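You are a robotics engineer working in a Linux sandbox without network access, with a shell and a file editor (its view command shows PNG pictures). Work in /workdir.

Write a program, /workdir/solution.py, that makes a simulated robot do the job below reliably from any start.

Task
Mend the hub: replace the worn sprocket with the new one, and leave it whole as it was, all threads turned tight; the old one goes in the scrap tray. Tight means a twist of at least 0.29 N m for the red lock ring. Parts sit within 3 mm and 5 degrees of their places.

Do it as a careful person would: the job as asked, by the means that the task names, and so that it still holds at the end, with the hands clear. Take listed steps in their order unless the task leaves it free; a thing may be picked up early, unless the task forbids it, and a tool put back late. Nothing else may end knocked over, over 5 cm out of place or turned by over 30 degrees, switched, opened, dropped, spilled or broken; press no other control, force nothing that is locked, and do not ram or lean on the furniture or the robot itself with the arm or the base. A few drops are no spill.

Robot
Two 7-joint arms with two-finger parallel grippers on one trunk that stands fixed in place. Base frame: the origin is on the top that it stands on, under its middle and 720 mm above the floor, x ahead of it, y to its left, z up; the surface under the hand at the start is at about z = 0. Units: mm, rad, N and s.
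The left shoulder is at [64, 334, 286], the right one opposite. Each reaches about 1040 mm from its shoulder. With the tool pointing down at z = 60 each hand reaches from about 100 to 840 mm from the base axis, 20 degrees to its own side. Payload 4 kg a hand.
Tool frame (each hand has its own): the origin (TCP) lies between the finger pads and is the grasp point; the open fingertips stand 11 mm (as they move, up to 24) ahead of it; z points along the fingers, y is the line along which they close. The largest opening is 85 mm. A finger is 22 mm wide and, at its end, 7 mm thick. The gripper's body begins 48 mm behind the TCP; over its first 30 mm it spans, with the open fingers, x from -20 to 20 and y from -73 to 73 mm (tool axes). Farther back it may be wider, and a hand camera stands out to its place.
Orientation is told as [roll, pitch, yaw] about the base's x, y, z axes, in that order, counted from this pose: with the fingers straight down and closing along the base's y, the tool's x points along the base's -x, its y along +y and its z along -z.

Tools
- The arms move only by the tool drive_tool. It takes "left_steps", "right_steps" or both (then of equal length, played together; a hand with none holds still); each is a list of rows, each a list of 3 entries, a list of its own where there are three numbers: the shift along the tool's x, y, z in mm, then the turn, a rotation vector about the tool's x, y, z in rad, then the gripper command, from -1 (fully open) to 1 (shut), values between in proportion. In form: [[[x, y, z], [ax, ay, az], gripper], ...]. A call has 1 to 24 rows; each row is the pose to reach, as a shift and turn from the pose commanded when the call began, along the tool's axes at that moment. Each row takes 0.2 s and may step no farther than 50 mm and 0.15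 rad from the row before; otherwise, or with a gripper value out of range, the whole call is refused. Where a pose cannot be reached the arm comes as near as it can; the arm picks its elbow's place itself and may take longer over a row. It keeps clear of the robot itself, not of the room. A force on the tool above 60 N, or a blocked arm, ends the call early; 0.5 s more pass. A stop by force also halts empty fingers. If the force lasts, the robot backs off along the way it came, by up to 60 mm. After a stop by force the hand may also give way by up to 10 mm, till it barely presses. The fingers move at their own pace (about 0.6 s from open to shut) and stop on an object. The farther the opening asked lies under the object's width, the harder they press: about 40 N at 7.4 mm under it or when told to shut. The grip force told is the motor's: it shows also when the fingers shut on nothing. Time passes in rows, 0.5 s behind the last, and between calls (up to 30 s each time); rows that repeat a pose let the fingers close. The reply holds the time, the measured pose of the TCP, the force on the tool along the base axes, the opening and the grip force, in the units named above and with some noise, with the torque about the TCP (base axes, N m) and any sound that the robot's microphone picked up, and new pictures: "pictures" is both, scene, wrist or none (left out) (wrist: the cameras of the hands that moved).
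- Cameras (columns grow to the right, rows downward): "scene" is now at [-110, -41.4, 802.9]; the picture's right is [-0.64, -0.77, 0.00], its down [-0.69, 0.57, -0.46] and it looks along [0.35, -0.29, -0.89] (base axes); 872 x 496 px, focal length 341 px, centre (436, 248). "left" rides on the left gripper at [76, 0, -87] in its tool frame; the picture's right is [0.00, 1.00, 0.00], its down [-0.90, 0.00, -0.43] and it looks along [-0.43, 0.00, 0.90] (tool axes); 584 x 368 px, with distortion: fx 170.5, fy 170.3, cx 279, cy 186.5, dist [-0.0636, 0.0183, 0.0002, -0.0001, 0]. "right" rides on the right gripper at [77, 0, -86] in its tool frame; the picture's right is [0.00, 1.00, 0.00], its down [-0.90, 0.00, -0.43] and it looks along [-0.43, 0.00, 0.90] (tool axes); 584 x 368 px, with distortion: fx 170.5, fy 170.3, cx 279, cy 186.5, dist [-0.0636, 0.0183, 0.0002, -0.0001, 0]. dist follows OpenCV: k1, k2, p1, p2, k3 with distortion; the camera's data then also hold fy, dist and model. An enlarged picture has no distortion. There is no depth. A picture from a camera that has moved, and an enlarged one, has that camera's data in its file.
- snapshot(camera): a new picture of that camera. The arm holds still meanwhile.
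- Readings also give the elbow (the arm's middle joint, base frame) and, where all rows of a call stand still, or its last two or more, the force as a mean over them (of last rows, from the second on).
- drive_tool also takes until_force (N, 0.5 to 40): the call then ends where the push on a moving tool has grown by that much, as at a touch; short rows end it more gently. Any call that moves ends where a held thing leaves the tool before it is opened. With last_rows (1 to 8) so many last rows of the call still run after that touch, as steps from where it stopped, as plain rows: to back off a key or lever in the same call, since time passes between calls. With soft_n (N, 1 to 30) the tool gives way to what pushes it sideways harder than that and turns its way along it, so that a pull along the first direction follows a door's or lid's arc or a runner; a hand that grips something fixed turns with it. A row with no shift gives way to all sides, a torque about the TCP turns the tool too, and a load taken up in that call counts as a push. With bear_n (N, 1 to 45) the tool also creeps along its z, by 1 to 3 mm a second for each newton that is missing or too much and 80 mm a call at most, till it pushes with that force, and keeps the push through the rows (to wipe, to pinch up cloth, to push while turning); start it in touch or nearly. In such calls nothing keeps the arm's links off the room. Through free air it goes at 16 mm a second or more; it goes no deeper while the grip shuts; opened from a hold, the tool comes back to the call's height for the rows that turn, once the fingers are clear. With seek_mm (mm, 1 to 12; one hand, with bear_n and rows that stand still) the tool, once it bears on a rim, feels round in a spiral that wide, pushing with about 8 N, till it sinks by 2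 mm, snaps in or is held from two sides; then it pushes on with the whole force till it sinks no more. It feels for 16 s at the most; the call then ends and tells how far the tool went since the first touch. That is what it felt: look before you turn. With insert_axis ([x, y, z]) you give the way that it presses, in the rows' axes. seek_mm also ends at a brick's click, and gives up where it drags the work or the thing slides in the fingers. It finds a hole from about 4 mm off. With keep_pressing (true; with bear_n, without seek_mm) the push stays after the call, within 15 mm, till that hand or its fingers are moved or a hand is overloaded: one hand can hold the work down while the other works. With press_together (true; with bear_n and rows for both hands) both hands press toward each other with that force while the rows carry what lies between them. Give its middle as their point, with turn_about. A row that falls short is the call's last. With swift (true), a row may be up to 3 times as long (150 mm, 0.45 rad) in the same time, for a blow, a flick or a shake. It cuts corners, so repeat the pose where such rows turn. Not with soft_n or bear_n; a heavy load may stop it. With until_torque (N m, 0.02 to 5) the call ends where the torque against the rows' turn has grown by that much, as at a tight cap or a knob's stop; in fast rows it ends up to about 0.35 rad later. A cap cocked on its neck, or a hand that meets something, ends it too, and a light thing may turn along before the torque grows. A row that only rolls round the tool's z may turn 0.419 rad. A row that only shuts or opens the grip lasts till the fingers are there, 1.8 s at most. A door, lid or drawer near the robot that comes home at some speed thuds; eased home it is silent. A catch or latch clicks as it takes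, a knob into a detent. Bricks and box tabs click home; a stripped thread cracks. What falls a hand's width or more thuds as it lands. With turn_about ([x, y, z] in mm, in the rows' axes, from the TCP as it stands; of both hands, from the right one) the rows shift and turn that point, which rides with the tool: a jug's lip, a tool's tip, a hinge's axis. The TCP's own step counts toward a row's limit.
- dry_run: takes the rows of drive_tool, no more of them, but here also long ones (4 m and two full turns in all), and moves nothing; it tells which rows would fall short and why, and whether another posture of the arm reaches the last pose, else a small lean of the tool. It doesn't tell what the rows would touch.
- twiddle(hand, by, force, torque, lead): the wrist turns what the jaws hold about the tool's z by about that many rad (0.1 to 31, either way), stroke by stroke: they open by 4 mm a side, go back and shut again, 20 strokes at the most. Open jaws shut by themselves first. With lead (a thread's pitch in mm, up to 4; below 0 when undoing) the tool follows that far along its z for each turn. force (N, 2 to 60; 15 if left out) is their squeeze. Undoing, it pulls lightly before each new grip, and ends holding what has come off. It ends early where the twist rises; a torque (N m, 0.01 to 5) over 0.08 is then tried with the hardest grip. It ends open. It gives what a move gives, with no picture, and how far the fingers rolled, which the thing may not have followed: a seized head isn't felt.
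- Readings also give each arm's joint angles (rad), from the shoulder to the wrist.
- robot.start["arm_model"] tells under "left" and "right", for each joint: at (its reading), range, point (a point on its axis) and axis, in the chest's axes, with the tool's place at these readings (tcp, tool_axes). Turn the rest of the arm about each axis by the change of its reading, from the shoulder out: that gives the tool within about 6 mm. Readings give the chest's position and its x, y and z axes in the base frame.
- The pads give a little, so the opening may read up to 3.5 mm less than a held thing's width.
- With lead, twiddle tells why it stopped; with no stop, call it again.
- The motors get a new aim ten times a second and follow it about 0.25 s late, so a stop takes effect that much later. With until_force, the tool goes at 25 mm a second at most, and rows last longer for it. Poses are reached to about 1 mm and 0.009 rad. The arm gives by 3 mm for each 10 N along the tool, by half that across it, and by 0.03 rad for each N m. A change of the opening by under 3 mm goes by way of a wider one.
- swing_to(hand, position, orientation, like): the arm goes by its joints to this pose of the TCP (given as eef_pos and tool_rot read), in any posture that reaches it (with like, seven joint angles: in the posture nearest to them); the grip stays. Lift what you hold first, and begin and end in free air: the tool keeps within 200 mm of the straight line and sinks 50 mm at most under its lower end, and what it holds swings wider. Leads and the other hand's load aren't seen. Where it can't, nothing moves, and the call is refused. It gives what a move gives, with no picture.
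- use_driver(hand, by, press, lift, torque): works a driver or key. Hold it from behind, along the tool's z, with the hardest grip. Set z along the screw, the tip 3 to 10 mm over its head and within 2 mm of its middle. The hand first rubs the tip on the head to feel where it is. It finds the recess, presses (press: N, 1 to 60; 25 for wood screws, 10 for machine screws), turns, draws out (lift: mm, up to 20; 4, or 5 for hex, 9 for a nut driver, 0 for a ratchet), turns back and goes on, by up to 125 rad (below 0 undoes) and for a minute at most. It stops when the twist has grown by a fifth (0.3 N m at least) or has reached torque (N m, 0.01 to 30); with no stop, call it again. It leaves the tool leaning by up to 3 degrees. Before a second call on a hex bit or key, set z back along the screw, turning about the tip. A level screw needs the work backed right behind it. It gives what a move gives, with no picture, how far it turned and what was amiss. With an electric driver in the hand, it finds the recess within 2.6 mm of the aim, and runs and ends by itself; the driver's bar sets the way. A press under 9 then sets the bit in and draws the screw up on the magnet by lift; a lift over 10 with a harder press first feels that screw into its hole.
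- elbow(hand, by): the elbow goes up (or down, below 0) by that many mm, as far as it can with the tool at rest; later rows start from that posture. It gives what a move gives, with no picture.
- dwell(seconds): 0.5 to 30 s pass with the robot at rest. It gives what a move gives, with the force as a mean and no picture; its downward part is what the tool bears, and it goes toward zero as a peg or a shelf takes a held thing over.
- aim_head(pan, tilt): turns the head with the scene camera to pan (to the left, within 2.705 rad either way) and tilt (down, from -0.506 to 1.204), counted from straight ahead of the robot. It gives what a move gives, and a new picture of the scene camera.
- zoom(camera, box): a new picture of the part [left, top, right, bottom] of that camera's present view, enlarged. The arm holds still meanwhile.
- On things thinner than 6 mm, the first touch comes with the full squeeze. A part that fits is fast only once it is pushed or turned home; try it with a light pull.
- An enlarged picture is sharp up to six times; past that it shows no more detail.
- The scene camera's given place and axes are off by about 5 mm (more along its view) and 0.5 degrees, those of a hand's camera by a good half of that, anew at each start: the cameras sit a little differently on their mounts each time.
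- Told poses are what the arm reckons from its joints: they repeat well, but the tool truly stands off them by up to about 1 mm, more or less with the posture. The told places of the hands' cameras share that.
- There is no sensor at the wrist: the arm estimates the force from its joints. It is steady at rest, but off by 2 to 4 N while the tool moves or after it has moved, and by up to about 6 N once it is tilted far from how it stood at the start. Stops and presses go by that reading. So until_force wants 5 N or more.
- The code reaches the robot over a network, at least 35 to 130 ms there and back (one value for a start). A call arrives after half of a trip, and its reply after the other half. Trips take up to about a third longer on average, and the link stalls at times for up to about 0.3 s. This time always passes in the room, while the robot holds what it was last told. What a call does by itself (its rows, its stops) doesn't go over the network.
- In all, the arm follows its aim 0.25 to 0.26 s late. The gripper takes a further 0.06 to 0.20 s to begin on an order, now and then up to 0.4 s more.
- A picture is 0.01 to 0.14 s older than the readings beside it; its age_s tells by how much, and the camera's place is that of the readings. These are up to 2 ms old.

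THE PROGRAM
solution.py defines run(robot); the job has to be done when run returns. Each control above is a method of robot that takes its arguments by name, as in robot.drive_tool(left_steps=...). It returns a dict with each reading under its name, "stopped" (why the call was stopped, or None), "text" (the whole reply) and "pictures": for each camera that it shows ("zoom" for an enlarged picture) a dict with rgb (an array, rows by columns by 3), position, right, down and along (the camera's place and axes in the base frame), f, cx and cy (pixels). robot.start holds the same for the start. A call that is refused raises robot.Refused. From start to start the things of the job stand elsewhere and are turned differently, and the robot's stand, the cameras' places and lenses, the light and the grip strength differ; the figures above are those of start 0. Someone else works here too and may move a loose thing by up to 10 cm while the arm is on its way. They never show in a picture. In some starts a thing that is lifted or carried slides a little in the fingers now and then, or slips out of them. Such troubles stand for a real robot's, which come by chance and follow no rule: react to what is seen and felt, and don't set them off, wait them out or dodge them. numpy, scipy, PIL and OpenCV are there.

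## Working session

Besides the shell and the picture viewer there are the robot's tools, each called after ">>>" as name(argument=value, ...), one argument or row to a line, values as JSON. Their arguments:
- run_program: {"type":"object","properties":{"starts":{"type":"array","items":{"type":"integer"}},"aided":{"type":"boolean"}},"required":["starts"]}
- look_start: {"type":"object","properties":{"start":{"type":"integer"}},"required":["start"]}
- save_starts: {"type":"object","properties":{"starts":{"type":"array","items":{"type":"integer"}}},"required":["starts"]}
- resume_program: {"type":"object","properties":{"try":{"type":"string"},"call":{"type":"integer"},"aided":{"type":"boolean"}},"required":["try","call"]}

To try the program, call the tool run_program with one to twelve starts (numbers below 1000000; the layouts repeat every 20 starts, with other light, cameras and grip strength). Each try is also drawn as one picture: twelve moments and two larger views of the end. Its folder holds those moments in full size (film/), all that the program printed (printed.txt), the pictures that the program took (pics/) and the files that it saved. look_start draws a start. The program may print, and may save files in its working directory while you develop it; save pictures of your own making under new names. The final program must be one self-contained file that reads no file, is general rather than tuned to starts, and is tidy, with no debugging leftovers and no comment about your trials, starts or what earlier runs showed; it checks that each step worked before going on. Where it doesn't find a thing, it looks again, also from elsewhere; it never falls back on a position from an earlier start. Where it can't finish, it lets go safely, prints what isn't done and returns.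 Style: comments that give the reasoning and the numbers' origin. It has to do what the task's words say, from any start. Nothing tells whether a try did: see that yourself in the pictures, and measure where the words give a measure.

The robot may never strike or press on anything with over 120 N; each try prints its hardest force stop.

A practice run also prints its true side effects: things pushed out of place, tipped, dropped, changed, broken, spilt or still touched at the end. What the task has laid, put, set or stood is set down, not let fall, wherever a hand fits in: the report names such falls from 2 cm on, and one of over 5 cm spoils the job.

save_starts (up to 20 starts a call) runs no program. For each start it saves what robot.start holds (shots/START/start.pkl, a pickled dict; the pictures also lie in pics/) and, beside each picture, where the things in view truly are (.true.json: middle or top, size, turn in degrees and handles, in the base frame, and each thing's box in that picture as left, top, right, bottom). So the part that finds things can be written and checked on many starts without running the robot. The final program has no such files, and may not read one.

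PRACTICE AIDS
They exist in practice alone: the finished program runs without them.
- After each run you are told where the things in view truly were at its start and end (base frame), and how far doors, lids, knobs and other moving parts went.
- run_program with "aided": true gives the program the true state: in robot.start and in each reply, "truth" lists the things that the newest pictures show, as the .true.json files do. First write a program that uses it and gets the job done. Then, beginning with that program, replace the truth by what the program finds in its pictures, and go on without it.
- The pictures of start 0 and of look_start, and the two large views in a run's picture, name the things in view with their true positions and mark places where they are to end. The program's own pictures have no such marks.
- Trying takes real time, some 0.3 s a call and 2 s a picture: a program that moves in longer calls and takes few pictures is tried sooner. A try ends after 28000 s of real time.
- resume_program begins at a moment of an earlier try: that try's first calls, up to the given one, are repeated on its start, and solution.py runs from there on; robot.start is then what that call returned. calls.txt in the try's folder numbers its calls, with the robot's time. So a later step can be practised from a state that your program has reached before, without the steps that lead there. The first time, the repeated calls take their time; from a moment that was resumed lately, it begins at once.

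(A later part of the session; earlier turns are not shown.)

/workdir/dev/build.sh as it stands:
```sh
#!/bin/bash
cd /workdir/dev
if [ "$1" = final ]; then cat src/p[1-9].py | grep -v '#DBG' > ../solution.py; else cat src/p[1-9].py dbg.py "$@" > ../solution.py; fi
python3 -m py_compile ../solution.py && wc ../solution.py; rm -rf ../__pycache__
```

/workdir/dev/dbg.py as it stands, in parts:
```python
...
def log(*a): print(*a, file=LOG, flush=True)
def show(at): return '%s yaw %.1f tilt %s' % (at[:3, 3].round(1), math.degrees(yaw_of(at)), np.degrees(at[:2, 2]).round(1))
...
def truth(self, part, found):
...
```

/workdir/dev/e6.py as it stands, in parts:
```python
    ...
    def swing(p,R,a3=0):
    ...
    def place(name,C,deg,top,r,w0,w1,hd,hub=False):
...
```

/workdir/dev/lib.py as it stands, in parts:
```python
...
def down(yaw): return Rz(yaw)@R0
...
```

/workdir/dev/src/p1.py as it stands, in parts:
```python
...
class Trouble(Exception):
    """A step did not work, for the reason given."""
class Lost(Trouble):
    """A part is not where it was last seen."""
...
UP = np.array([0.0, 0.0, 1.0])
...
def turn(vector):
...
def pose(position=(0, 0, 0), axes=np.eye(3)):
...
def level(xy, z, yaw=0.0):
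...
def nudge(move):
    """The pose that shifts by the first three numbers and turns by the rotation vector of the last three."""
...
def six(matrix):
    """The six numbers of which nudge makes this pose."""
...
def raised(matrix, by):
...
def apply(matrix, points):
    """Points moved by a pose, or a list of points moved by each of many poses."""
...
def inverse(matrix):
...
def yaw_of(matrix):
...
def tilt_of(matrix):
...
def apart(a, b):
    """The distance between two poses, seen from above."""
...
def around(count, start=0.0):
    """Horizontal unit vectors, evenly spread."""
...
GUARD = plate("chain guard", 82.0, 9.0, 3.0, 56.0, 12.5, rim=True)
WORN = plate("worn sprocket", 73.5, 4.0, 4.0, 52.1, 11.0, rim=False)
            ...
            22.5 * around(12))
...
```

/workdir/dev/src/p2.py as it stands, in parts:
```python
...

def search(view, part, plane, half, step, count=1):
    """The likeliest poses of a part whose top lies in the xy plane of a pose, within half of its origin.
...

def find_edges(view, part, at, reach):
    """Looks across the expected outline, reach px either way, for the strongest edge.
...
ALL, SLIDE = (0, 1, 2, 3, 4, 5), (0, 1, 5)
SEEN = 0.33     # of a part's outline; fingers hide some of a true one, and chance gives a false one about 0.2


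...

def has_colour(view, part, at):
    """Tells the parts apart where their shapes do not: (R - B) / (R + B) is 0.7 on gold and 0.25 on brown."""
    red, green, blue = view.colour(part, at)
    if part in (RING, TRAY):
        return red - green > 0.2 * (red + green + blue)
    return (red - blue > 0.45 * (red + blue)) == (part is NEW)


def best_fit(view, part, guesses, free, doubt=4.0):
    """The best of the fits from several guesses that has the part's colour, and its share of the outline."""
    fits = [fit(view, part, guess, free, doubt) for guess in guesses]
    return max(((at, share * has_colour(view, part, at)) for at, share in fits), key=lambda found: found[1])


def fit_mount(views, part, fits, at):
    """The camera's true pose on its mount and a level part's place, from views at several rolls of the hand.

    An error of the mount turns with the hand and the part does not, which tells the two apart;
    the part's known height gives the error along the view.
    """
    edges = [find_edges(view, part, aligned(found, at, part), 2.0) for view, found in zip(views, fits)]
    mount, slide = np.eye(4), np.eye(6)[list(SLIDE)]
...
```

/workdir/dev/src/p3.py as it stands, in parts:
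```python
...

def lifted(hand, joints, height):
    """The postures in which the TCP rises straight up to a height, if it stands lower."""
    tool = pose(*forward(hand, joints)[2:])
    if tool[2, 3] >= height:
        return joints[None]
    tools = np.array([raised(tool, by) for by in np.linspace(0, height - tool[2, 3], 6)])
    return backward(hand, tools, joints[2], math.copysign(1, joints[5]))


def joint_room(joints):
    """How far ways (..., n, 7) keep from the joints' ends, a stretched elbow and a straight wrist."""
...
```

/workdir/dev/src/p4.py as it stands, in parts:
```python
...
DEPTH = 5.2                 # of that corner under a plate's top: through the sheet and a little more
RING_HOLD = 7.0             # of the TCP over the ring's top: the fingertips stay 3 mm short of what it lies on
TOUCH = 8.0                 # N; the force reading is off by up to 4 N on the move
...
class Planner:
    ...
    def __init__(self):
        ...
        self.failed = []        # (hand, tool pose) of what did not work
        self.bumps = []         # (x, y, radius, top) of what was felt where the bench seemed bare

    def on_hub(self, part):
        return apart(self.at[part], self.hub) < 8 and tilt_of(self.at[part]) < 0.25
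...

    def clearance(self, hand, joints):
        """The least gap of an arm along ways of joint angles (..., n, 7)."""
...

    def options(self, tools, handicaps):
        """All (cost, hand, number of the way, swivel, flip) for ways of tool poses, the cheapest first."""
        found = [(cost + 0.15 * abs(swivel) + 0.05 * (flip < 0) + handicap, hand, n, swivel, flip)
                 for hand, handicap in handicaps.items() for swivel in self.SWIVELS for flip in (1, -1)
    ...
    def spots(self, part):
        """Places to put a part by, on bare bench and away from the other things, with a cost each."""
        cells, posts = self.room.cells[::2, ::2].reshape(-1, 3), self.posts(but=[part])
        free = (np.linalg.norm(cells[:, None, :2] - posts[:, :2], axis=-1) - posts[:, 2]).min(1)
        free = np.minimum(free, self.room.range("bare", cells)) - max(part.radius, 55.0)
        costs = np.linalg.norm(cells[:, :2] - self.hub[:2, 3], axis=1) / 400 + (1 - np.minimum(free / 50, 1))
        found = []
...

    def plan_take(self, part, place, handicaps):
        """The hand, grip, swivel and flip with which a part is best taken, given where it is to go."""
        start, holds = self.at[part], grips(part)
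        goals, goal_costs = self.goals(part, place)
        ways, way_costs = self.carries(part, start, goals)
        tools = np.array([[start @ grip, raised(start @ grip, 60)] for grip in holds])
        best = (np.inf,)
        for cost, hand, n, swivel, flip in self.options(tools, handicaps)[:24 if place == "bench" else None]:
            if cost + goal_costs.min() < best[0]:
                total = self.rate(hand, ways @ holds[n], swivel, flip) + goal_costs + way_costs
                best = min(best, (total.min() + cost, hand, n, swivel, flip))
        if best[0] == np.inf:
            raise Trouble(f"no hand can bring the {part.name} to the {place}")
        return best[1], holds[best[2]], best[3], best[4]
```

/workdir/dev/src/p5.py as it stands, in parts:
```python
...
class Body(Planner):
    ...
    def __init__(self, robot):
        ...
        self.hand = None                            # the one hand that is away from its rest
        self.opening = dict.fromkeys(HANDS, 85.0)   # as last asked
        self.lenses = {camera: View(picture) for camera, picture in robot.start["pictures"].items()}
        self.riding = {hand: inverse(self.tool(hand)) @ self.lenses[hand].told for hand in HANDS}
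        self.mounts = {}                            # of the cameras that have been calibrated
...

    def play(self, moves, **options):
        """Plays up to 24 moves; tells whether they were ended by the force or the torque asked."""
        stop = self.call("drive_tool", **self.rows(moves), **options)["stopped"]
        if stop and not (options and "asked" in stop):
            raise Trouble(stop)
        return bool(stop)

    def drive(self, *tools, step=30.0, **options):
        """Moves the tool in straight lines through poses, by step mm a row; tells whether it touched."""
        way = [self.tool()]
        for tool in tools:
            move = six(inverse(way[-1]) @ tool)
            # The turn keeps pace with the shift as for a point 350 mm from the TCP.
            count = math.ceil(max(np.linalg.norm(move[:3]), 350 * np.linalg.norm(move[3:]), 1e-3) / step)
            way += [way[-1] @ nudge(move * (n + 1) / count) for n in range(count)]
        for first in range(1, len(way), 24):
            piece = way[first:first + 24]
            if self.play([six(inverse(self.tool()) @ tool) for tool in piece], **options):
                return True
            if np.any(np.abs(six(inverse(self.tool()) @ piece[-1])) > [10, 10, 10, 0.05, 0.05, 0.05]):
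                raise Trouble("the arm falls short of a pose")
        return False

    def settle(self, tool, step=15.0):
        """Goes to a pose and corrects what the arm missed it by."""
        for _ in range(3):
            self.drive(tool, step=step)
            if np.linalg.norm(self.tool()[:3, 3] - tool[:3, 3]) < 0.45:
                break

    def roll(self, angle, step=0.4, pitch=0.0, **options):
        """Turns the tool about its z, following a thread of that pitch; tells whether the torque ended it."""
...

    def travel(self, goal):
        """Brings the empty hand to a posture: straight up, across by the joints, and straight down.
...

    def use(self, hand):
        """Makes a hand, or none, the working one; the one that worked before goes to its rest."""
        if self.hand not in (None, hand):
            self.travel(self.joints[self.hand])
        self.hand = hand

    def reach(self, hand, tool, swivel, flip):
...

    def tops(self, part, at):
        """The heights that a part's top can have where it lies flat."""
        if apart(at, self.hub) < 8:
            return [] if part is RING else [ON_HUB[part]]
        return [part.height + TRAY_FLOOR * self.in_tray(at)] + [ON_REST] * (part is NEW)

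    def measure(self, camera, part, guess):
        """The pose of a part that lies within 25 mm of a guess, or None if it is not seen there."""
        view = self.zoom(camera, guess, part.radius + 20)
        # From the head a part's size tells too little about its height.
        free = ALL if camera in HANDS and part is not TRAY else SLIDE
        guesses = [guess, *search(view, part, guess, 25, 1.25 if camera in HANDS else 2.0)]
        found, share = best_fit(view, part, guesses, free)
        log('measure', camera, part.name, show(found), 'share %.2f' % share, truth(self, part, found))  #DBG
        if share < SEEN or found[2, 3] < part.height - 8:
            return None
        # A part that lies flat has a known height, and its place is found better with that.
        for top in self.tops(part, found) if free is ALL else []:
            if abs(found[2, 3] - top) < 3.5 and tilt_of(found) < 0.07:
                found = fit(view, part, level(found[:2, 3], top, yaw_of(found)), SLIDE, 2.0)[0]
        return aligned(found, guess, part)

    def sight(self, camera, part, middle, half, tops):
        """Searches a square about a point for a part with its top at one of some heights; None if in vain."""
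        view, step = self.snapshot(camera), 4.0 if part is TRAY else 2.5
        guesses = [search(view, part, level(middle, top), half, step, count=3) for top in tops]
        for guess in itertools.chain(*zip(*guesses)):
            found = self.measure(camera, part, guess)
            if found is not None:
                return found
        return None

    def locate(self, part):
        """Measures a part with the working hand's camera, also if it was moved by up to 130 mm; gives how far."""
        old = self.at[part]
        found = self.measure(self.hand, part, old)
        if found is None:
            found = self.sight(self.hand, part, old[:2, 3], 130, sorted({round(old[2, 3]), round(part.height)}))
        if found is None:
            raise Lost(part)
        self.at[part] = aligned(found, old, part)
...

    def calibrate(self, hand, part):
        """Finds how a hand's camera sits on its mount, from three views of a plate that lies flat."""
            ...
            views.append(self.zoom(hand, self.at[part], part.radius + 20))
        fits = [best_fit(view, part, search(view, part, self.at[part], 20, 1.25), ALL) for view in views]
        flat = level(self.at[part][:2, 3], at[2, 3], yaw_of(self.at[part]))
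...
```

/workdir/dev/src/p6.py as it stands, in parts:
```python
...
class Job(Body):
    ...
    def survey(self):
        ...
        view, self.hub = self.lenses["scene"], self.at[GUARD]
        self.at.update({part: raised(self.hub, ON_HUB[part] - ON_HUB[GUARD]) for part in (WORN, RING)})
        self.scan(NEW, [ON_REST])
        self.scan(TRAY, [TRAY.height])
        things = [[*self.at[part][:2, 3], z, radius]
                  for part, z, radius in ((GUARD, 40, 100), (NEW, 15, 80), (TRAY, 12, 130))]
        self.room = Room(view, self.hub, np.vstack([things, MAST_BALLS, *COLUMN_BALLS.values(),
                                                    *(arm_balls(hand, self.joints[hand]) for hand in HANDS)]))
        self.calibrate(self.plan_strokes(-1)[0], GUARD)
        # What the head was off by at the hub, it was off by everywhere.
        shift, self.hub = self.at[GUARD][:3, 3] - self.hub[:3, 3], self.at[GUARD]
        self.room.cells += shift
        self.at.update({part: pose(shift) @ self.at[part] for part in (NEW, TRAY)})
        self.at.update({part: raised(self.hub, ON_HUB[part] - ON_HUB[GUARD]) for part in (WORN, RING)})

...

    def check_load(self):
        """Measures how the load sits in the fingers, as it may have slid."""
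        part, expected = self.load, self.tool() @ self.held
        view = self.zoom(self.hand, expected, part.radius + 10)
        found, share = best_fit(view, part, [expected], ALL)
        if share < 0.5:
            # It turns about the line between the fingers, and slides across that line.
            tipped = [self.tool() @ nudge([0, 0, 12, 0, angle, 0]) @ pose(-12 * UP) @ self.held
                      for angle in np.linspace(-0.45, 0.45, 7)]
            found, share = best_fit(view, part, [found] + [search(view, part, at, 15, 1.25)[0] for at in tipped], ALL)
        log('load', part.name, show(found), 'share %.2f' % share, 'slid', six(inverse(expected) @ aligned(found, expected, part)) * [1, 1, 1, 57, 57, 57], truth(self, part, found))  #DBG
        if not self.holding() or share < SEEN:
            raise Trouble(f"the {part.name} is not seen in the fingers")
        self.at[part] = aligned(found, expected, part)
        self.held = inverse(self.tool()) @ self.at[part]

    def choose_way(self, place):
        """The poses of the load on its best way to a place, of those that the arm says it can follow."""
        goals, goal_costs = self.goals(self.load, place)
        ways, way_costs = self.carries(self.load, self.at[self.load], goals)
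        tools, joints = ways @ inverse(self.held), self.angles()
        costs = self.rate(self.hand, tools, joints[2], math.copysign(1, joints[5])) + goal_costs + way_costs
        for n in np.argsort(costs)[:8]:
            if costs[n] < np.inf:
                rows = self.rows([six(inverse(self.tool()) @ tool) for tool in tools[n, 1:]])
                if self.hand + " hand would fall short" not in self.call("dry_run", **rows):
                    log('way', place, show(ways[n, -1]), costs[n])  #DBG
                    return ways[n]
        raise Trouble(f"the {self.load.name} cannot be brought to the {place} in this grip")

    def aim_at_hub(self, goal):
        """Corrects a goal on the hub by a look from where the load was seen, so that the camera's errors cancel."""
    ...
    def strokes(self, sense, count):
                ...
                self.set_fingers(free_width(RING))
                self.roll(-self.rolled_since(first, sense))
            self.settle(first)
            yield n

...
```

```bash
cd /workdir/dev; cp -r src src_v1; python3 - <<'E'
import re
def sub(f, a, b):
    s=open(f).read(); assert s.count(a)==1, (f, s.count(a), a[:60]); open(f,'w').write(s.replace(a,b))
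def between(f, start, end, new):
    s=open(f).read(); i=s.index(start); j=s.index(end, i) if end else len(s); open(f,'w').write(s[:i]+new+s[j:])

# ---- vision
between('src/p2.py','def search(','def find_edges(','''def search(view, part, planes, half, step, count=1):
    """The likeliest poses of a part whose top lies in the xy plane of one of some poses, within half of its origin.

    The picture is laid flat on each plane, and the directions of its edges are matched with the part's.
    Angles are doubled, so it does not matter which side of an edge is the brighter.
    """
    view = view.reds() if part in (RING, TRAY) and step >= 2 else view
    reach = int(part.radius / step) + 2
    points = grid(half + reach * step, step)
    yaws = np.arange(0, part.period, math.radians(5)) if part.period else [0.0]
    kernels = np.zeros((len(yaws), 2 * reach + 1, 2 * reach + 1), complex)
    for kernel, yaw in zip(kernels, yaws):
        cells = np.rint(part.points @ turn(yaw * UP).T / step).astype(int)[:, :2] + reach
        np.add.at(kernel, tuple(cells.T), ((part.normals @ [1, 1j, 0]) * np.exp(1j * yaw)) ** 2)
    peaks = []
    for plane in planes:
        spots = view.project(apply(plane, points))
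        # In logarithms an edge is as strong in shadow as in light; the offset keeps dark grain down.
        flat = cv2.GaussianBlur(np.log(view.sample(view.rgb, spots) + 25), (0, 0), 0.7)
        gx, gy = np.gradient(flat, axis=(0, 1))
        field = ((gx + 1j * gy) ** 2).sum(-1) / ((gx ** 2 + gy ** 2).sum(-1) + 0.03 ** 2) * view.inside(spots)
        scores = np.array([sum(cv2.filter2D(np.float32(take(field)), -1, np.float32(take(kernel)))
                               for take in (np.real, np.imag)) for kernel in kernels])[:, reach:-reach, reach:-reach]
        best = scores.max(0)
        for i, j in sorted(np.argwhere(best == ndimage.maximum_filter(best, reach)), key=lambda c: -best[tuple(c)])[:count]:
            peaks.append((best[i, j], plane @ level(points[i + reach, j + reach], 0, yaws[scores[:, i, j].argmax()])))
    return [at for _, at in sorted(peaks, key=lambda peak: -peak[0])[:count]]


''')
sub('src/p2.py','''SEEN = 0.33     # of a part's outline; fingers hide some of a true one, and chance gives a false one about 0.2
''','''SEEN = 0.33     # of a part's outline; fingers hide some of a true one, and chance gives a false one about 0.2
''')
between('src/p2.py','def has_colour(','def fit_mount(','''def has_colour(view, part, at):
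    """Tells the parts apart where their shapes do not: (R - B) / (R + B) is 0.7 on gold and 0.2 on brown."""
    red, green, blue = view.colour(part, at)
    if part in (RING, TRAY):
        return red - green > 0.2 * (red + green + blue)
    return (red - blue > 0.45 * (red + blue)) == (part is NEW)


def recognise(view, part, guesses):
    """The best of the fits from some guesses, or None if the picture does not show the part there."""
    fits = [fit(view, part, guess, SLIDE if part is TRAY else ALL) for guess in guesses]
    at, share = max(((at, share * has_colour(view, part, at)) for at, share in fits), key=lambda found: found[1])
    # Guard and worn sprocket are both dark, and each one's holes fit the other's fairly well.
    rival = {GUARD: WORN, WORN: GUARD}.get(part)
    log('  fit', part.name, show(at), 'share %.2f' % share, 'rival %.2f' % (fit(view, rival, at, ALL, 8.0)[1] if rival else 0))  #DBG
    if share < SEEN or rival and fit(view, rival, at, ALL, 8.0)[1] > share:
        return None
    return at


''')

# ---- planning
between('src/p4.py','    def clearance(','    def options(','''    def gaps(self, hand, joints):
        """An arm's least gaps along ways of joint angles (..., n, 7): to the things around, and to the robot."""
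        other = HANDS[hand == "left"]
        balls, posts = arm_balls(hand, joints), self.posts()
        aside = np.linalg.norm(balls[..., None, :2] - posts[:, :2], axis=-1) - posts[:, 2]
        over = np.hypot(np.maximum(aside, 0), np.maximum(balls[..., 2:3] - posts[:, 3], 0)).min(-1) - balls[..., 3]
        body = gap(balls, np.vstack([MAST_BALLS, COLUMN_BALLS[other], arm_balls(other, self.joints[other])]))
        # The parts' places are known to a few mm, so a third of the room will do there.
        return (np.minimum(self.room.gap(balls), over * 3).min((-1, -2)),
                np.minimum(body.min((-1, -2)), gap(balls[..., :13, :], COLUMN_BALLS[hand]).min((-1, -2))))

    def rate(self, hand, tools, swivel, flip):
        """The cost of ways of tool poses (..., n, 4, 4): 0 with room to spare, infinite where they don't go."""
        joints = backward(hand, tools, swivel, flip)
        spare, (things, robot) = joint_room(joints), self.gaps(hand, joints)
        cost = (1 - np.minimum(spare / 0.4, 1)) ** 2 + 2 * (1 - np.minimum(np.minimum(things, robot) / 60, 1)) ** 2
        for failed_hand, tool in self.failed:
            if failed_hand == hand:
                same = (np.abs(tools - tool)[..., :3, :] < [0.25, 0.25, 0.25, 40]).all((-1, -2))
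                cost = cost + 0.6 * same.any(-1)
        # The balls are wider than the robot, and the arm keeps clear of it by itself, so they may overlap a little.
        return np.where((spare > 0.02) & (things > 5) & (robot > -20), cost, np.inf)

    def routes(self, hand, start, goal):
        """Lists of postures that lead the empty hand from over one posture to over another, the best first.

        It crosses by the joints, as low as leaves room to spare; the long way leads through the arm's rest.
        """
        found = []
        for vias, height in itertools.product(([], [self.joints[hand]]), (160.0, 260.0, 360.0, 460.0)):
            stations = [lifted(hand, start, height), *vias, lifted(hand, goal, height)]
            across = np.vstack([np.linspace(a, b, 24) for a, b in zip(stations, stations[1:])])
            fingers = np.insert(forward(hand, across)[2], 3, 50.0, axis=-1)
            things, robot = self.gaps(hand, across)
            things = min(things, self.room.gap(fingers).min(), 3 * (fingers[:, 2].min() - 120))
            if things > 0 and (height == 160 or joint_room(np.array(stations)) > 0):
                found.append((height / 200 + 5 * len(vias) - min(things, robot + 20, 50), stations))
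        return [stations for _, stations in sorted(found, key=lambda route: route[0])]

''')
sub('src/p4.py','0.05 * (flip < 0)','0.3 * (flip < 0)')
sub('src/p4.py','''        self.bumps = []         # (x, y, radius, top) of what was felt where the bench seemed bare
''','''        self.bumps = []         # (x, y, radius, top) of what was felt where the bench seemed bare
        self.kept = None        # the place on the bench that is kept for the guard
''')
sub('src/p4.py','''self.posts(but=[part])
        free = (np''','''self.posts(but=[part])
        if part is RING and self.on_hub(GUARD):
            posts = np.vstack([posts, [*self.kept[:2, 3], GUARD.radius + 15, 0]])
        free = (np''')
between('src/p4.py','    def plan_take(',None,'''    def plan_take(self, part, place, handicaps):
        """The hand, grip, swivel and flip with which a part is best taken to a place, and its goal there; or None."""
        start, holds = self.at[part], grips(part)
        goals, goal_costs = self.goals(part, place)
        ways, way_costs = self.carries(part, start, goals)
        tools = np.array([[start @ grip, raised(start @ grip, 60)] for grip in holds])
        least, best = np.inf, None
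        for cost, hand, n, swivel, flip in self.options(tools, handicaps)[:24 if place == "bench" else None]:
            if cost + goal_costs.min() < least:
                totals = cost + self.rate(hand, ways @ holds[n], swivel, flip) + goal_costs + way_costs
                if totals.min() < least:
                    least, best = totals.min(), (hand, holds[n], swivel, flip, goals[totals.argmin()])
        return best
''')
sub('src/p4.py','RING_HOLD = 7.0             # of the TCP over the ring\'s top: the fingertips stay 3 mm short','RING_HOLD = 9.0             # of the TCP over the ring\'s top: the fingertips stay 5 mm short')
between('src/p3.py','def lifted(','def joint_room(','''def lifted(hand, joints, height):
    """The posture after the TCP has risen straight up to a height, if it stands lower."""
    tool = pose(*forward(hand, joints)[2:])
    if tool[2, 3] >= height:
        return joints
    tools = np.array([raised(tool, by) for by in np.linspace(0, height - tool[2, 3], 6)])
    return backward(hand, tools, joints[2], math.copysign(1, joints[5]))[-1]


''')

# ---- body
sub('src/p5.py','''        self.opening = dict.fromkeys(HANDS, 85.0)   # as last asked
''','''        self.opening = dict.fromkeys(HANDS, 85.0)   # as last asked
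        self.aim = None                             # the working hand's pose as last asked; rows count from it
''')
between('src/p5.py','    def play(','    def roll(','''    def play(self, moves, **options):
        """Plays up to 24 moves; tells whether they were ended by the force asked."""
        stop = self.call("drive_tool", **self.rows(moves), **options)["stopped"]
        self.aim = self.aim @ nudge(moves[-1])
        miss = np.abs(six(inverse(self.tool()) @ self.aim))
        log('      e', (self.tool() - self.aim)[:3, 3].round(1), six(inverse(self.aim) @ self.tool())[3:].round(3) * 1000)  #DBG
        short = np.any(miss > [8, 8, 8, 0.06, 0.06, 0.06])
        if stop or short:
            self.aim = self.tool()
            if not (stop and options and "asked" in stop):
                raise Trouble(stop or "the arm falls short of a pose")
        return bool(stop)

    def drive(self, *tools, step=30.0, **options):
        """Moves the tool in straight lines through poses, by step mm a row; tells whether it touched."""
        way = [self.aim]
        for tool in tools:
            move = six(inverse(way[-1]) @ tool)
            # The turn keeps pace with the shift as for a point 350 mm from the TCP.
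            count = math.ceil(max(np.linalg.norm(move[:3]), 350 * np.linalg.norm(move[3:]), 1e-3) / step)
            way += [way[-1] @ nudge(move * (n + 1) / count) for n in range(count)]
        return any(self.play([six(inverse(self.aim) @ tool) for tool in way[first:first + 24]], **options)
                   for first in range(1, len(way), 24))

    def settle(self, tool):
        """Goes to a pose; where the arm misses it by more than its usual 1 mm, gives the pose to aim at instead."""
        self.drive(tool, step=15)

''')
between('src/p5.py','    def travel(','    def use(','''    def swing(self, joints):
        position, axes = forward(self.hand, joints)[2:]
        stop = self.call("swing_to", hand=self.hand, position=position.tolist(), like=joints.tolist(),
                         orientation=Rotation.from_matrix(axes @ DOWN).as_euler("xyz").tolist())["stopped"]
        self.aim = self.tool()
        if stop:
            raise Trouble(stop)

    def travel(self, goal):
        """Brings the empty hand to a posture: straight up, across by the joints, and straight down."""
        for choice in range(3):
            for stations in self.routes(self.hand, self.angles(), goal)[choice:choice + 1]:
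                log('travel', forward(self.hand, stations[-1])[2], len(stations), goal)  #DBG
                with contextlib.suppress(Trouble):
                    rise = forward(self.hand, stations[0])[2][2] - self.tool()[2, 3]
                    if rise > 10:
                        self.drive(raised(self.aim, rise), step=40)
                    for a, b in zip(stations, stations[1:]):
                        # In swings of up to 1.5 rad the arm keeps to the way that was checked.
                        for joints in np.linspace(a, b, math.ceil(np.abs(b - a)[:6].max() / 1.5 + 1e-6) + 1)[1:]:
                            self.swing(joints)
                    self.drive(pose(*forward(self.hand, goal)[2:]), step=40)
                    return
                log('TRAVEL FAILED')  #DBG
        raise Trouble(f"the {self.hand} hand has no clear way")

''')
sub('src/p5.py','''        if self.hand not in (None, hand):
            self.travel(self.joints[self.hand])
        self.hand = hand
''','''        if self.hand != hand:
            if self.hand:
                self.travel(self.joints[self.hand])
            self.hand, self.aim = hand, hand and self.tool(hand)
''')
between('src/p5.py','    def tops(','    def calibrate(','''    def tops(self, part, at):
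        """The heights that a part's top can have where it lies flat."""
        if part is TRAY or apart(at, self.hub) > 8:
            return [part.height + TRAY_FLOOR * (part is not TRAY and self.in_tray(at))] + [ON_REST] * (part is NEW)
        return [] if part is RING else [ON_HUB[part]]

    def measure(self, camera, part, guess):
        """The pose of a part that lies within 25 mm of a guess, or None if it is not seen there."""
        view = self.zoom(camera, guess, part.radius + 20)
        found = recognise(view, part, [guess, *search(view, part, [guess], 25, 1.25 if camera in HANDS else 2.0)])
        if found is None:
            return None
        # Its direction is surer than its distance, so a part that lies flat is slid along the line of sight
        # to its known height. From the head the distance tells nothing beyond what was guessed.
        tops = [top for top in self.tops(part, found) if abs(found[2, 3] - top) < 4.5 and tilt_of(found) < 0.09
                ] if camera in HANDS else [guess[2, 3]]
        for top in tops:
            ray = found[:3, 3] - view.pose[:3, 3]
            found = level(found[:3, 3] + ray * (top - found[2, 3]) / ray[2], top, yaw_of(found))
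        log('measure', camera, part.name, show(found), truth(self, part, found))  #DBG
        return aligned(found, guess, part) if found[2, 3] > part.height - 8 else None

    def sight(self, camera, part, planes, half):
        """Searches a new picture for a part on some planes, within half of their origins; None if in vain."""
        guesses = search(self.snapshot(camera), part, planes, half, 4.0 if part is TRAY else 2.5, count=4)
        return next((at for at in (self.measure(camera, part, guess) for guess in guesses) if at is not None), None)

    def nearby(self, part):
        """Planes about a part's last place, at the heights and slopes at which it can come to lie on the things."""
        xy = self.at[part][:2, 3]
        if part is TRAY:
            return [level(xy, TRAY.height)]
        slopes = np.vstack([np.zeros(3), 0.3 * around(8), 0.6 * around(12)])
        return [level(xy, z) @ pose(axes=turn(slope)) for z in np.arange(part.height, 110, 19) for slope in slopes]

    def locate(self, part):
        """Measures a part with the working hand's camera, also if it was moved by up to 130 mm; gives how far."""
        old = self.at[part]
        found = self.measure(self.hand, part, old)
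        if found is None:
            found = self.sight(self.hand, part, self.nearby(part), 130)
        if found is None:
            raise Lost(part)
        self.at[part] = aligned(found, old, part)
        return np.linalg.norm(apply(self.at[part], part.face) - apply(old, part.face), axis=1).max()

    def scan(self, part, tops):
        """Searches the whole bench for a part with the head, which turns further where that is in vain."""
        pan, tilt = self.robot.start["head pan, tilt"]
        for aside in (None, 0.0, 0.5, -0.5, 1.0, -1.0):
            if aside is not None:
                self.call("aim_head", pan=float(np.clip(pan + aside, -2.7, 2.7)), tilt=min(tilt, 1.2))
            found = self.sight("scene", part, [level((450, 0), top) for top in tops], 650)
            if found is None and part in self.at:
                found = self.sight("scene", part, self.nearby(part), 130)
            if found is not None:
                self.at[part] = found
                return
        raise Trouble(f"the {part.name} is nowhere to be seen")

''')
between('src/p5.py','        fits = [best_fit(view, part, search',None,'''        fits = [recognise(view, part, search(view, part, [self.at[part]], 20, 1.25)) for view in views]
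        if all(found is not None for found in fits):
            mount, flat = fit_mount(views, part, fits, level(self.at[part][:2, 3], at[2, 3], yaw_of(self.at[part])))
            log('calibrate', hand, six(mount) * [1, 1, 1, 57, 57, 57], show(flat), truth(self, part, flat))  #DBG
            if np.linalg.norm(mount[:3, 3]) < 12:   # four times what a camera is said to be off by
                self.mounts[hand], self.at[part] = mount, flat
                return
        self.failed.append((hand, aims[n]))
        raise Trouble(f"the {hand} camera's views of the {part.name} disagree")
''')
E
grep -n "best_fit\|search(\|plan_take\|settle\|self.tool()" src/p6.py; cat ../runs/009_start16/printed.txt | tail -40 | cut -c1-200
```

```text
49:        self.settle(raised(tool, 14 if part is RING else 7))
50:        if self.drive(tool, step=3.5, until_force=TOUCH) and self.tool()[2, 3] > tool[2, 3] + 2:
65:            hand, grip, swivel, flip = self.plan_take(part, place, self.handicaps())
77:        self.load, self.held = part, inverse(self.tool()) @ self.at[part]
84:            self.at[self.load] = self.tool() @ self.held
91:        part, expected = self.load, self.tool() @ self.held
93:        found, share = best_fit(view, part, [expected], ALL)
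96:            tipped = [self.tool() @ nudge([0, 0, 12, 0, angle, 0]) @ pose(-12 * UP) @ self.held
98:            found, share = best_fit(view, part, [found] + [search(view, part, at, 15, 1.25)[0] for at in tipped], ALL)
103:        self.held = inverse(self.tool()) @ self.at[part]
113:                rows = self.rows([six(inverse(self.tool()) @ tool) for tool in tools[n, 1:]])
145:            self.settle(level(goal[:2, 3], clear + part.height, yaw_of(goal)) @ inverse(self.held))
159:        self.drive(raised(self.tool(), 15), step=5)
160:        self.drive(raised(self.tool(), 45))
207:                self.settle(raised(first, 16))
213:            self.settle(first)
218:        return sense * (wrap(sense * yaw_of(inverse(first) @ self.tool()) - STROKE / 2) + STROKE / 2)
232:                low = self.tool()
234:                    self.at[RING] = raised(self.at[RING], self.tool()[2, 3] - low[2, 3])
266:                start, angle = self.tool(), STROKE if far else (STROKE - 0.3) / 3
275:                    self.drive(raised(self.tool(), 40))
294:        self.failed.append((self.hand, self.tool()))
304:        self.drive(raised(self.tool(), max(160 - self.tool()[2, 3], 20)), step=10, until_force=25)
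```

```bash
cd /workdir/runs; grep -rhi "short\|commanded" --include=*.txt . | sed 's/.*\(stopped\|note\)/\1/' | sed 's/[0-9.-]\+/N/g' | cut -c1-260 | sort | uniq -c | sort -rn | head -20; head -20 012_start21/calls.txt; ls 009_start16; tail -30 009_start16/calls.txt | cut -c1-200
```

```text
     20 stopped in row N (left hand): the torque grew by the amount asked; the commanded pose is n 
     16 stopped in row N (left hand): the force on the tool changed by as much as was asked; the commanded pose now lies on the row's line, as far along as the tool got
      9 stopped in row N (left hand): the held thing left the tool; the commanded pose is now the measured one
      8 stopped in row N (left hand): the force on the tool passed its limit at N N (the readings are from after the stop); the commanded pose is now the measured one
      4 stopped in row N (left hand): the torque grew by the amount asked; the commanded pose is now the measured one
      2 stopped': None, 'text': 'right hand would fall short: row N, N, N (row N: joint N, N at its end (N is at the shoulder); short by N mm and N rad; no clear posture reaches the last pose from here)', 'right hand would fall short': 'row N, N, N (row N: joint N, N 
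      2 stopped': None, 'text': 'right hand would fall short: row N, N, N (row N: joint N at its end (N is at the shoulder); short by N mm and N rad; no clear posture reaches the last pose from here)', 'right hand would fall short': 'row N, N, N (row N: joint N at its
      2 stopped': None, 'text': 'right hand would fall short: row N, N (row N: the arm would meet the other arm; short by N mm and N rad; another posture of the arm reaches the last pose)', 'right hand would fall short': 'row N, N (row N: the arm would meet the other 
      2 stopped in row N (right hand): the force on the tool changed by as much as was asked; the commanded pose now lies on the row's line, as far along as the tool got
      1 stopped': None, 'text': 'right hand would fall short: row N, N (row N: joint N, N at its end (N is at the shoulder); short by N mm and N rad; no clear posture reaches the last pose from here; it does with the tool turned by [N, N, N] rad about the base axes)',
      1 stopped': None, 'text': 'right hand would fall short: row N, N (row N: joint N, N at its end (N is at the shoulder); short by N mm and N rad; another posture of the arm reaches the last pose)', 'right hand would fall short': 'row N, N (row N: joint N, N at its
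      1 stopped': None, 'text': 'right hand would fall short: row N, N (row N: joint N at its end (N is at the shoulder); short by N mm and N rad; no clear posture reaches the last pose from here; it does with the tool turned by [N, N, N] rad about the base axes)', 'r
      1 stopped': None, 'text': 'right hand would fall short: row N, N (row N: joint N at its end (N is at the shoulder); short by N mm and N rad; another posture of the arm reaches the last pose)', 'right hand would fall short': 'row N, N (row N: joint N at its end (
      1 stopped': None, 'text': 'left hand would fall short: row N, N, N (row N: joint N, N at its end (N is at the shoulder); short by N mm and N rad; no clear posture reaches the last pose from here; it does with the tool turned by [N, N, N] rad about the base axes)
      1 stopped': None, 'text': 'left hand would fall short: row N, N, N (row N: joint N, N at its end (N is at the shoulder); short by N mm and N rad; another posture of the arm reaches the last pose)', 'left hand would fall short': 'row N, N, N (row N: joint N, N at
      1 stopped': None, 'text': 'left hand would fall short: row N, N, N (row N: joint N at its end (N is at the shoulder); short by N mm and N rad; no clear posture reaches the last pose from here; it does with the tool turned by [N, N, N] rad about the base axes)', 
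      1 stopped': None, 'text': 'left hand would fall short: row N, N, N (row N: joint N at its end (N is at the shoulder); short by N mm and N rad; another posture of the arm reaches the last pose)', 'left hand would fall short': 'row N, N, N (row N: joint N at its e
      1 stopped': None, 'text': 'left hand would fall short: row N, N (row N: joint N, N at its end (N is at the shoulder); short by N mm and N rad; no clear posture reaches the last pose from here; it does with the tool turned by [N, N, N] rad about the base axes)', 
      1 stopped': None, 'text': 'left hand would fall short: row N, N (row N: joint N, N at its end (N is at the shoulder); short by N mm and N rad; another posture of the arm reaches the last pose)', 'left hand would fall short': 'row N, N (row N: joint N, N at its e
      1 stopped': None, 'text': 'left hand would fall short: row N, N (row N: joint N at its end (N is at the shoulder); short by N mm and N rad; no clear posture reaches the last pose from here; it does with the tool turned by [N, N, N] rad about the base axes)', 'le
1 4.6 s drive_tool
2 4.7 s snapshot
3 5.1 s zoom
4 5.3 s snapshot
5 5.7 s zoom
6 5.8 s snapshot
7 6.3 s zoom
8 9.5 s swing_to
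9 10.3 s drive_tool
10 10.4 s zoom
11 10.6 s zoom
12 12.7 s drive_tool
13 12.8 s zoom
14 15.4 s drive_tool
15 15.5 s zoom
16 16.8 s drive_tool
17 19.4 s swing_to
18 22.1 s swing_to
19 23.2 s drive_tool
20 24.6 s drive_tool
calls.txt
film
film.png
log.txt
pics
printed.txt
solution.py
312 414.6 s dwell
313 415.7 s drive_tool
314 417.3 s drive_tool
315 419.0 s dwell
316 419.7 s drive_tool
317 419.8 s snapshot
318 420.6 s drive_tool
319 420.7 s snapshot
320 421.5 s drive_tool
321 421.5 s snapshot
322 422.3 s drive_tool
323 422.4 s snapshot
324 423.2 s drive_tool
325 423.3 s snapshot
326 424.1 s drive_tool
327 424.1 s snapshot
328 424.9 s drive_tool
329 425.0 s snapshot
330 425.8 s drive_tool
331 425.9 s snapshot
332 426.7 s drive_tool
333 426.8 s snapshot
334 427.5 s drive_tool
335 427.6 s snapshot
336 428.4 s drive_tool
337 428.5 s snapshot
338 429.3 s drive_tool
339 429.5 s snapshot
340 430.9 s drive_tool
341 433.1 s drive_tool
```

```bash
cd /workdir/runs; grep -rc "held thing left" --include=*.txt . | grep -v ":0"; grep -rn "held thing left" --include=log.txt . | cut -c1-170
```

```text
./009_start7/log.txt:1
./009_start16/log.txt:5
./012_start16/log.txt:2
./012_start16/printed.txt:1
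./009_start6/log.txt:1
./009_start7/log.txt:97:  STOP drive_tool stopped in row 3 (left hand): the held thing left the tool; the commanded pose is now the measured one
./009_start16/log.txt:31:  STOP drive_tool stopped in row 4 (left hand): the held thing left the tool; the commanded pose is now the measured one
./009_start16/log.txt:41:  STOP drive_tool stopped in row 10 (left hand): the held thing left the tool; the commanded pose is now the measured one
./009_start16/log.txt:52:  STOP drive_tool stopped in row 13 (left hand): the held thing left the tool; the commanded pose is now the measured one
./009_start16/log.txt:82:  STOP drive_tool stopped in row 13 (left hand): the held thing left the tool; the commanded pose is now the measured one
./009_start16/log.txt:99:  STOP drive_tool stopped in row 1 (left hand): the held thing left the tool; the commanded pose is now the measured one
./012_start16/log.txt:148:   #112 189.1 drive 8 l [585.8, 64.6, 120.0] [0.012, 0.518, -2.08] F [0.2, 1.3, 0.2] Tz -0.12 w 0.0 2.4  stopped in row 8 (left hand): the held 
./012_start16/log.txt:149:TROUBLE stopped in row 8 (left hand): the held thing left the tool; the commanded pose is now the measured one
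./009_start6/log.txt:37:  STOP drive_tool stopped in row 2 (left hand): the held thing left the tool; the commanded pose is now the measured one
```

```bash
cd /workdir/dev; cat > ed.py <<'E'
def sub(f, a, b):
    s=open(f).read(); assert s.count(a)==1, (f, s.count(a), a[:60]); open(f,'w').write(s.replace(a,b))
def between(f, start, end, new):
    s=open(f).read(); i=s.index(start); j=s.index(end, i) if end else len(s); open(f,'w').write(s[:i]+new+s[j:])
E
python3 - <<'E'
from ed import *
between('src/p5.py','    def settle(','    def roll(','')
f='src/p6.py'
sub(f,'''        shift, self.hub = self.at[GUARD][:3, 3] - self.hub[:3, 3], self.at[GUARD]
        self.room.cells += shift
''','''        shift, self.hub = self.at[GUARD][:3, 3] - self.hub[:3, 3], self.at[GUARD]
        self.mounts["scene"] = inverse(view.told) @ pose(shift) @ view.pose
        self.room.cells += shift
''')
sub(f,'''for part in (WORN, RING)})

    def handicaps''','''for part in (WORN, RING)})
        # The guard needs more room than the ring, so it has the first choice of a place.
        plan = self.plan_take(GUARD, "bench", self.handicaps())
        if plan is None:
            raise Trouble("there is no room on the bench for the chain guard")
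        self.kept = plan[-1]

    def handicaps''')
sub(f,'self.settle(raised(tool, 14 if part is RING else 7))','self.drive(raised(tool, 14 if part is RING else 7), step=15)')
sub(f,'''            hand, grip, swivel, flip = self.plan_take(part, place, self.handicaps())
''','''            # Where no grip will do for the whole way, the part is first put by, and taken anew from there.
            plan = self.plan_take(part, place, self.handicaps()) or self.plan_take(part, "bench", self.handicaps())
            if plan is None:
                raise Trouble(f"no hand gets at the {part.name}")
            hand, grip, swivel, flip, _ = plan
''')
between(f,'    def check_load(','    def aim_at_hub(','''    def check_load(self):
        """Measures how the load sits in the fingers, as it may have slid."""
        part, expected = self.load, self.tool() @ self.held
        view = self.zoom(self.hand, expected, part.radius + 10)
        # It can slide across the line between the fingers, and tip about that line.
        tipped = [self.tool() @ nudge([0, 0, 12, 0, angle, 0]) @ pose(-12 * UP) @ self.held
                  for angle in np.linspace(-0.45, 0.45, 7)]
        found = recognise(view, part, [expected, *search(view, part, tipped, 15, 1.25, count=2)])
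        if found is None or not self.holding():
            raise Trouble(f"the {part.name} is not seen in the fingers")
        self.at[part] = aligned(found, expected, part)
        log('load', part.name, show(found), 'slid', six(inverse(expected) @ self.at[part]) * [1, 1, 1, 57, 57, 57], truth(self, part, found))  #DBG
        self.held = inverse(self.tool()) @ self.at[part]

    def choose_way(self, place):
        """The poses of the load on its best way to a place, of those that the arm says it can follow."""
        goals, goal_costs = self.goals(self.load, place)
        ways, way_costs = self.carries(self.load, self.at[self.load], goals)
        tools, joints = ways @ inverse(self.held), self.angles()
        # The arm shifts its elbow as it needs to, but not far: the present swivel and half of it are rated.
        costs = goal_costs + way_costs + np.min([self.rate(self.hand, tools[:, 2:], share * joints[2], np.sign(joints[5]))
                                                 for share in (1.0, 0.5, 0.0)], 0)
        for n in np.argsort(costs)[:8]:
            if costs[n] < np.inf:
                rows = self.rows([six(inverse(self.aim) @ tool) for tool in tools[n, 1:]])
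                if self.hand + " hand would fall short" not in self.call("dry_run", **rows):
                    log('way', place, show(ways[n, -1]), costs[n])  #DBG
                    return ways[n]
        raise Trouble(f"the {self.load.name} cannot be brought to the {place} in this grip")

''')
sub(f,'''            self.settle(level(goal[:2, 3], clear + part.height, yaw_of(goal)) @ inverse(self.held))
''','''            self.carry(level(goal[:2, 3], clear + part.height, yaw_of(goal)), step=15)
''')
sub(f,'''        self.drive(raised(self.tool(), 15), step=5)
        self.drive(raised(self.tool(), 45))
''','''        self.drive(raised(self.aim, 18), step=6)
        self.drive(raised(self.aim, 45))
''')
sub(f,'''                self.settle(raised(first, 16))
''','''                self.drive(raised(first, 16), step=15)
''')
sub(f,'''                self.roll(-self.rolled_since(first, sense))
            self.settle(first)
''','''                self.roll(-self.rolled_since(first, sense))
                self.drive(first)
''')
sub(f,'inverse(first) @ self.tool())','inverse(first) @ self.aim)')
sub(f,'low = self.tool()','low = self.aim')
sub(f,'''        with contextlib.suppress(Trouble):
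            if self.hand in self.mounts:
                return self.locate(part)
''','''        if self.hand in self.mounts and apart(self.tool(), self.at[part]) < 200:
            for rise in (0, 90):
                with contextlib.suppress(Trouble):
                    self.drive(raised(self.aim, rise))
                    return self.locate(part)
''')
sub(f,"self.drive(raised(self.tool(), max(160 - self.tool()[2, 3], 20)), step=10, until_force=25)","self.drive(raised(self.aim, max(160 - self.aim[2, 3], 0)), step=10, until_force=25)")
E
cat >> dbg.py <<'E'
_trace = trace
def trace(self, control, arguments, reply):
    _trace(self, control, arguments, reply)
    if self.state['time'] > LIMIT: raise RuntimeError('watchdog')
LIMIT = 750
E
cat > x1.py <<'E'
def run(robot):
    job=Job(robot); job.retract(); job.survey()
    def T():
        job.call('snapshot',camera=job.hand); return [t['yaw'] for t in job.state['truth'] if 'ring' in t['name']][0]
    def R(tag, pic=True):
        s=job.state; h=job.hand
        log('X', tag, 'Tz %.2f'%s[h+'_wrist_torque'][2], 'w', s[h+'_gripper_width'], 'f', s[h+'_gripper_force'], 'roll %.3f'%yaw_of(job.tool()), 'true', (T()-y0+180)%360-180 if pic else '')
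    for n in job.strokes(1, 1):
        job.roll(1.5); y0=T()
        job.squeeze(RING,0); R('shut')
        for k in range(10): job.roll(-0.025); R('back', k%3==0)
        job.roll(-1.0); R('loose')
        job.set_fingers(free_width(RING)); job.roll(-0.2)
        job.squeeze(RING,51); job.roll(2.5,0.3,PITCH); R('light')
        job.set_fingers(free_width(RING))
        for k in range(6): job.play(np.zeros((1,6))); R('open', k==0)
        job.squeeze(RING,0); R('shut')
        for k in range(36): job.roll(0.025); R('fwd')
        job.set_fingers(free_width(RING)); R('open')
        job.squeeze(RING,0); R('shut')
        for k in range(16): job.roll(-0.025); R('back')
        job.set_fingers(free_width(RING)); R('open')
E
./build.sh x1.py
```

```text
 1317  8968 69803 ../solution.py
```

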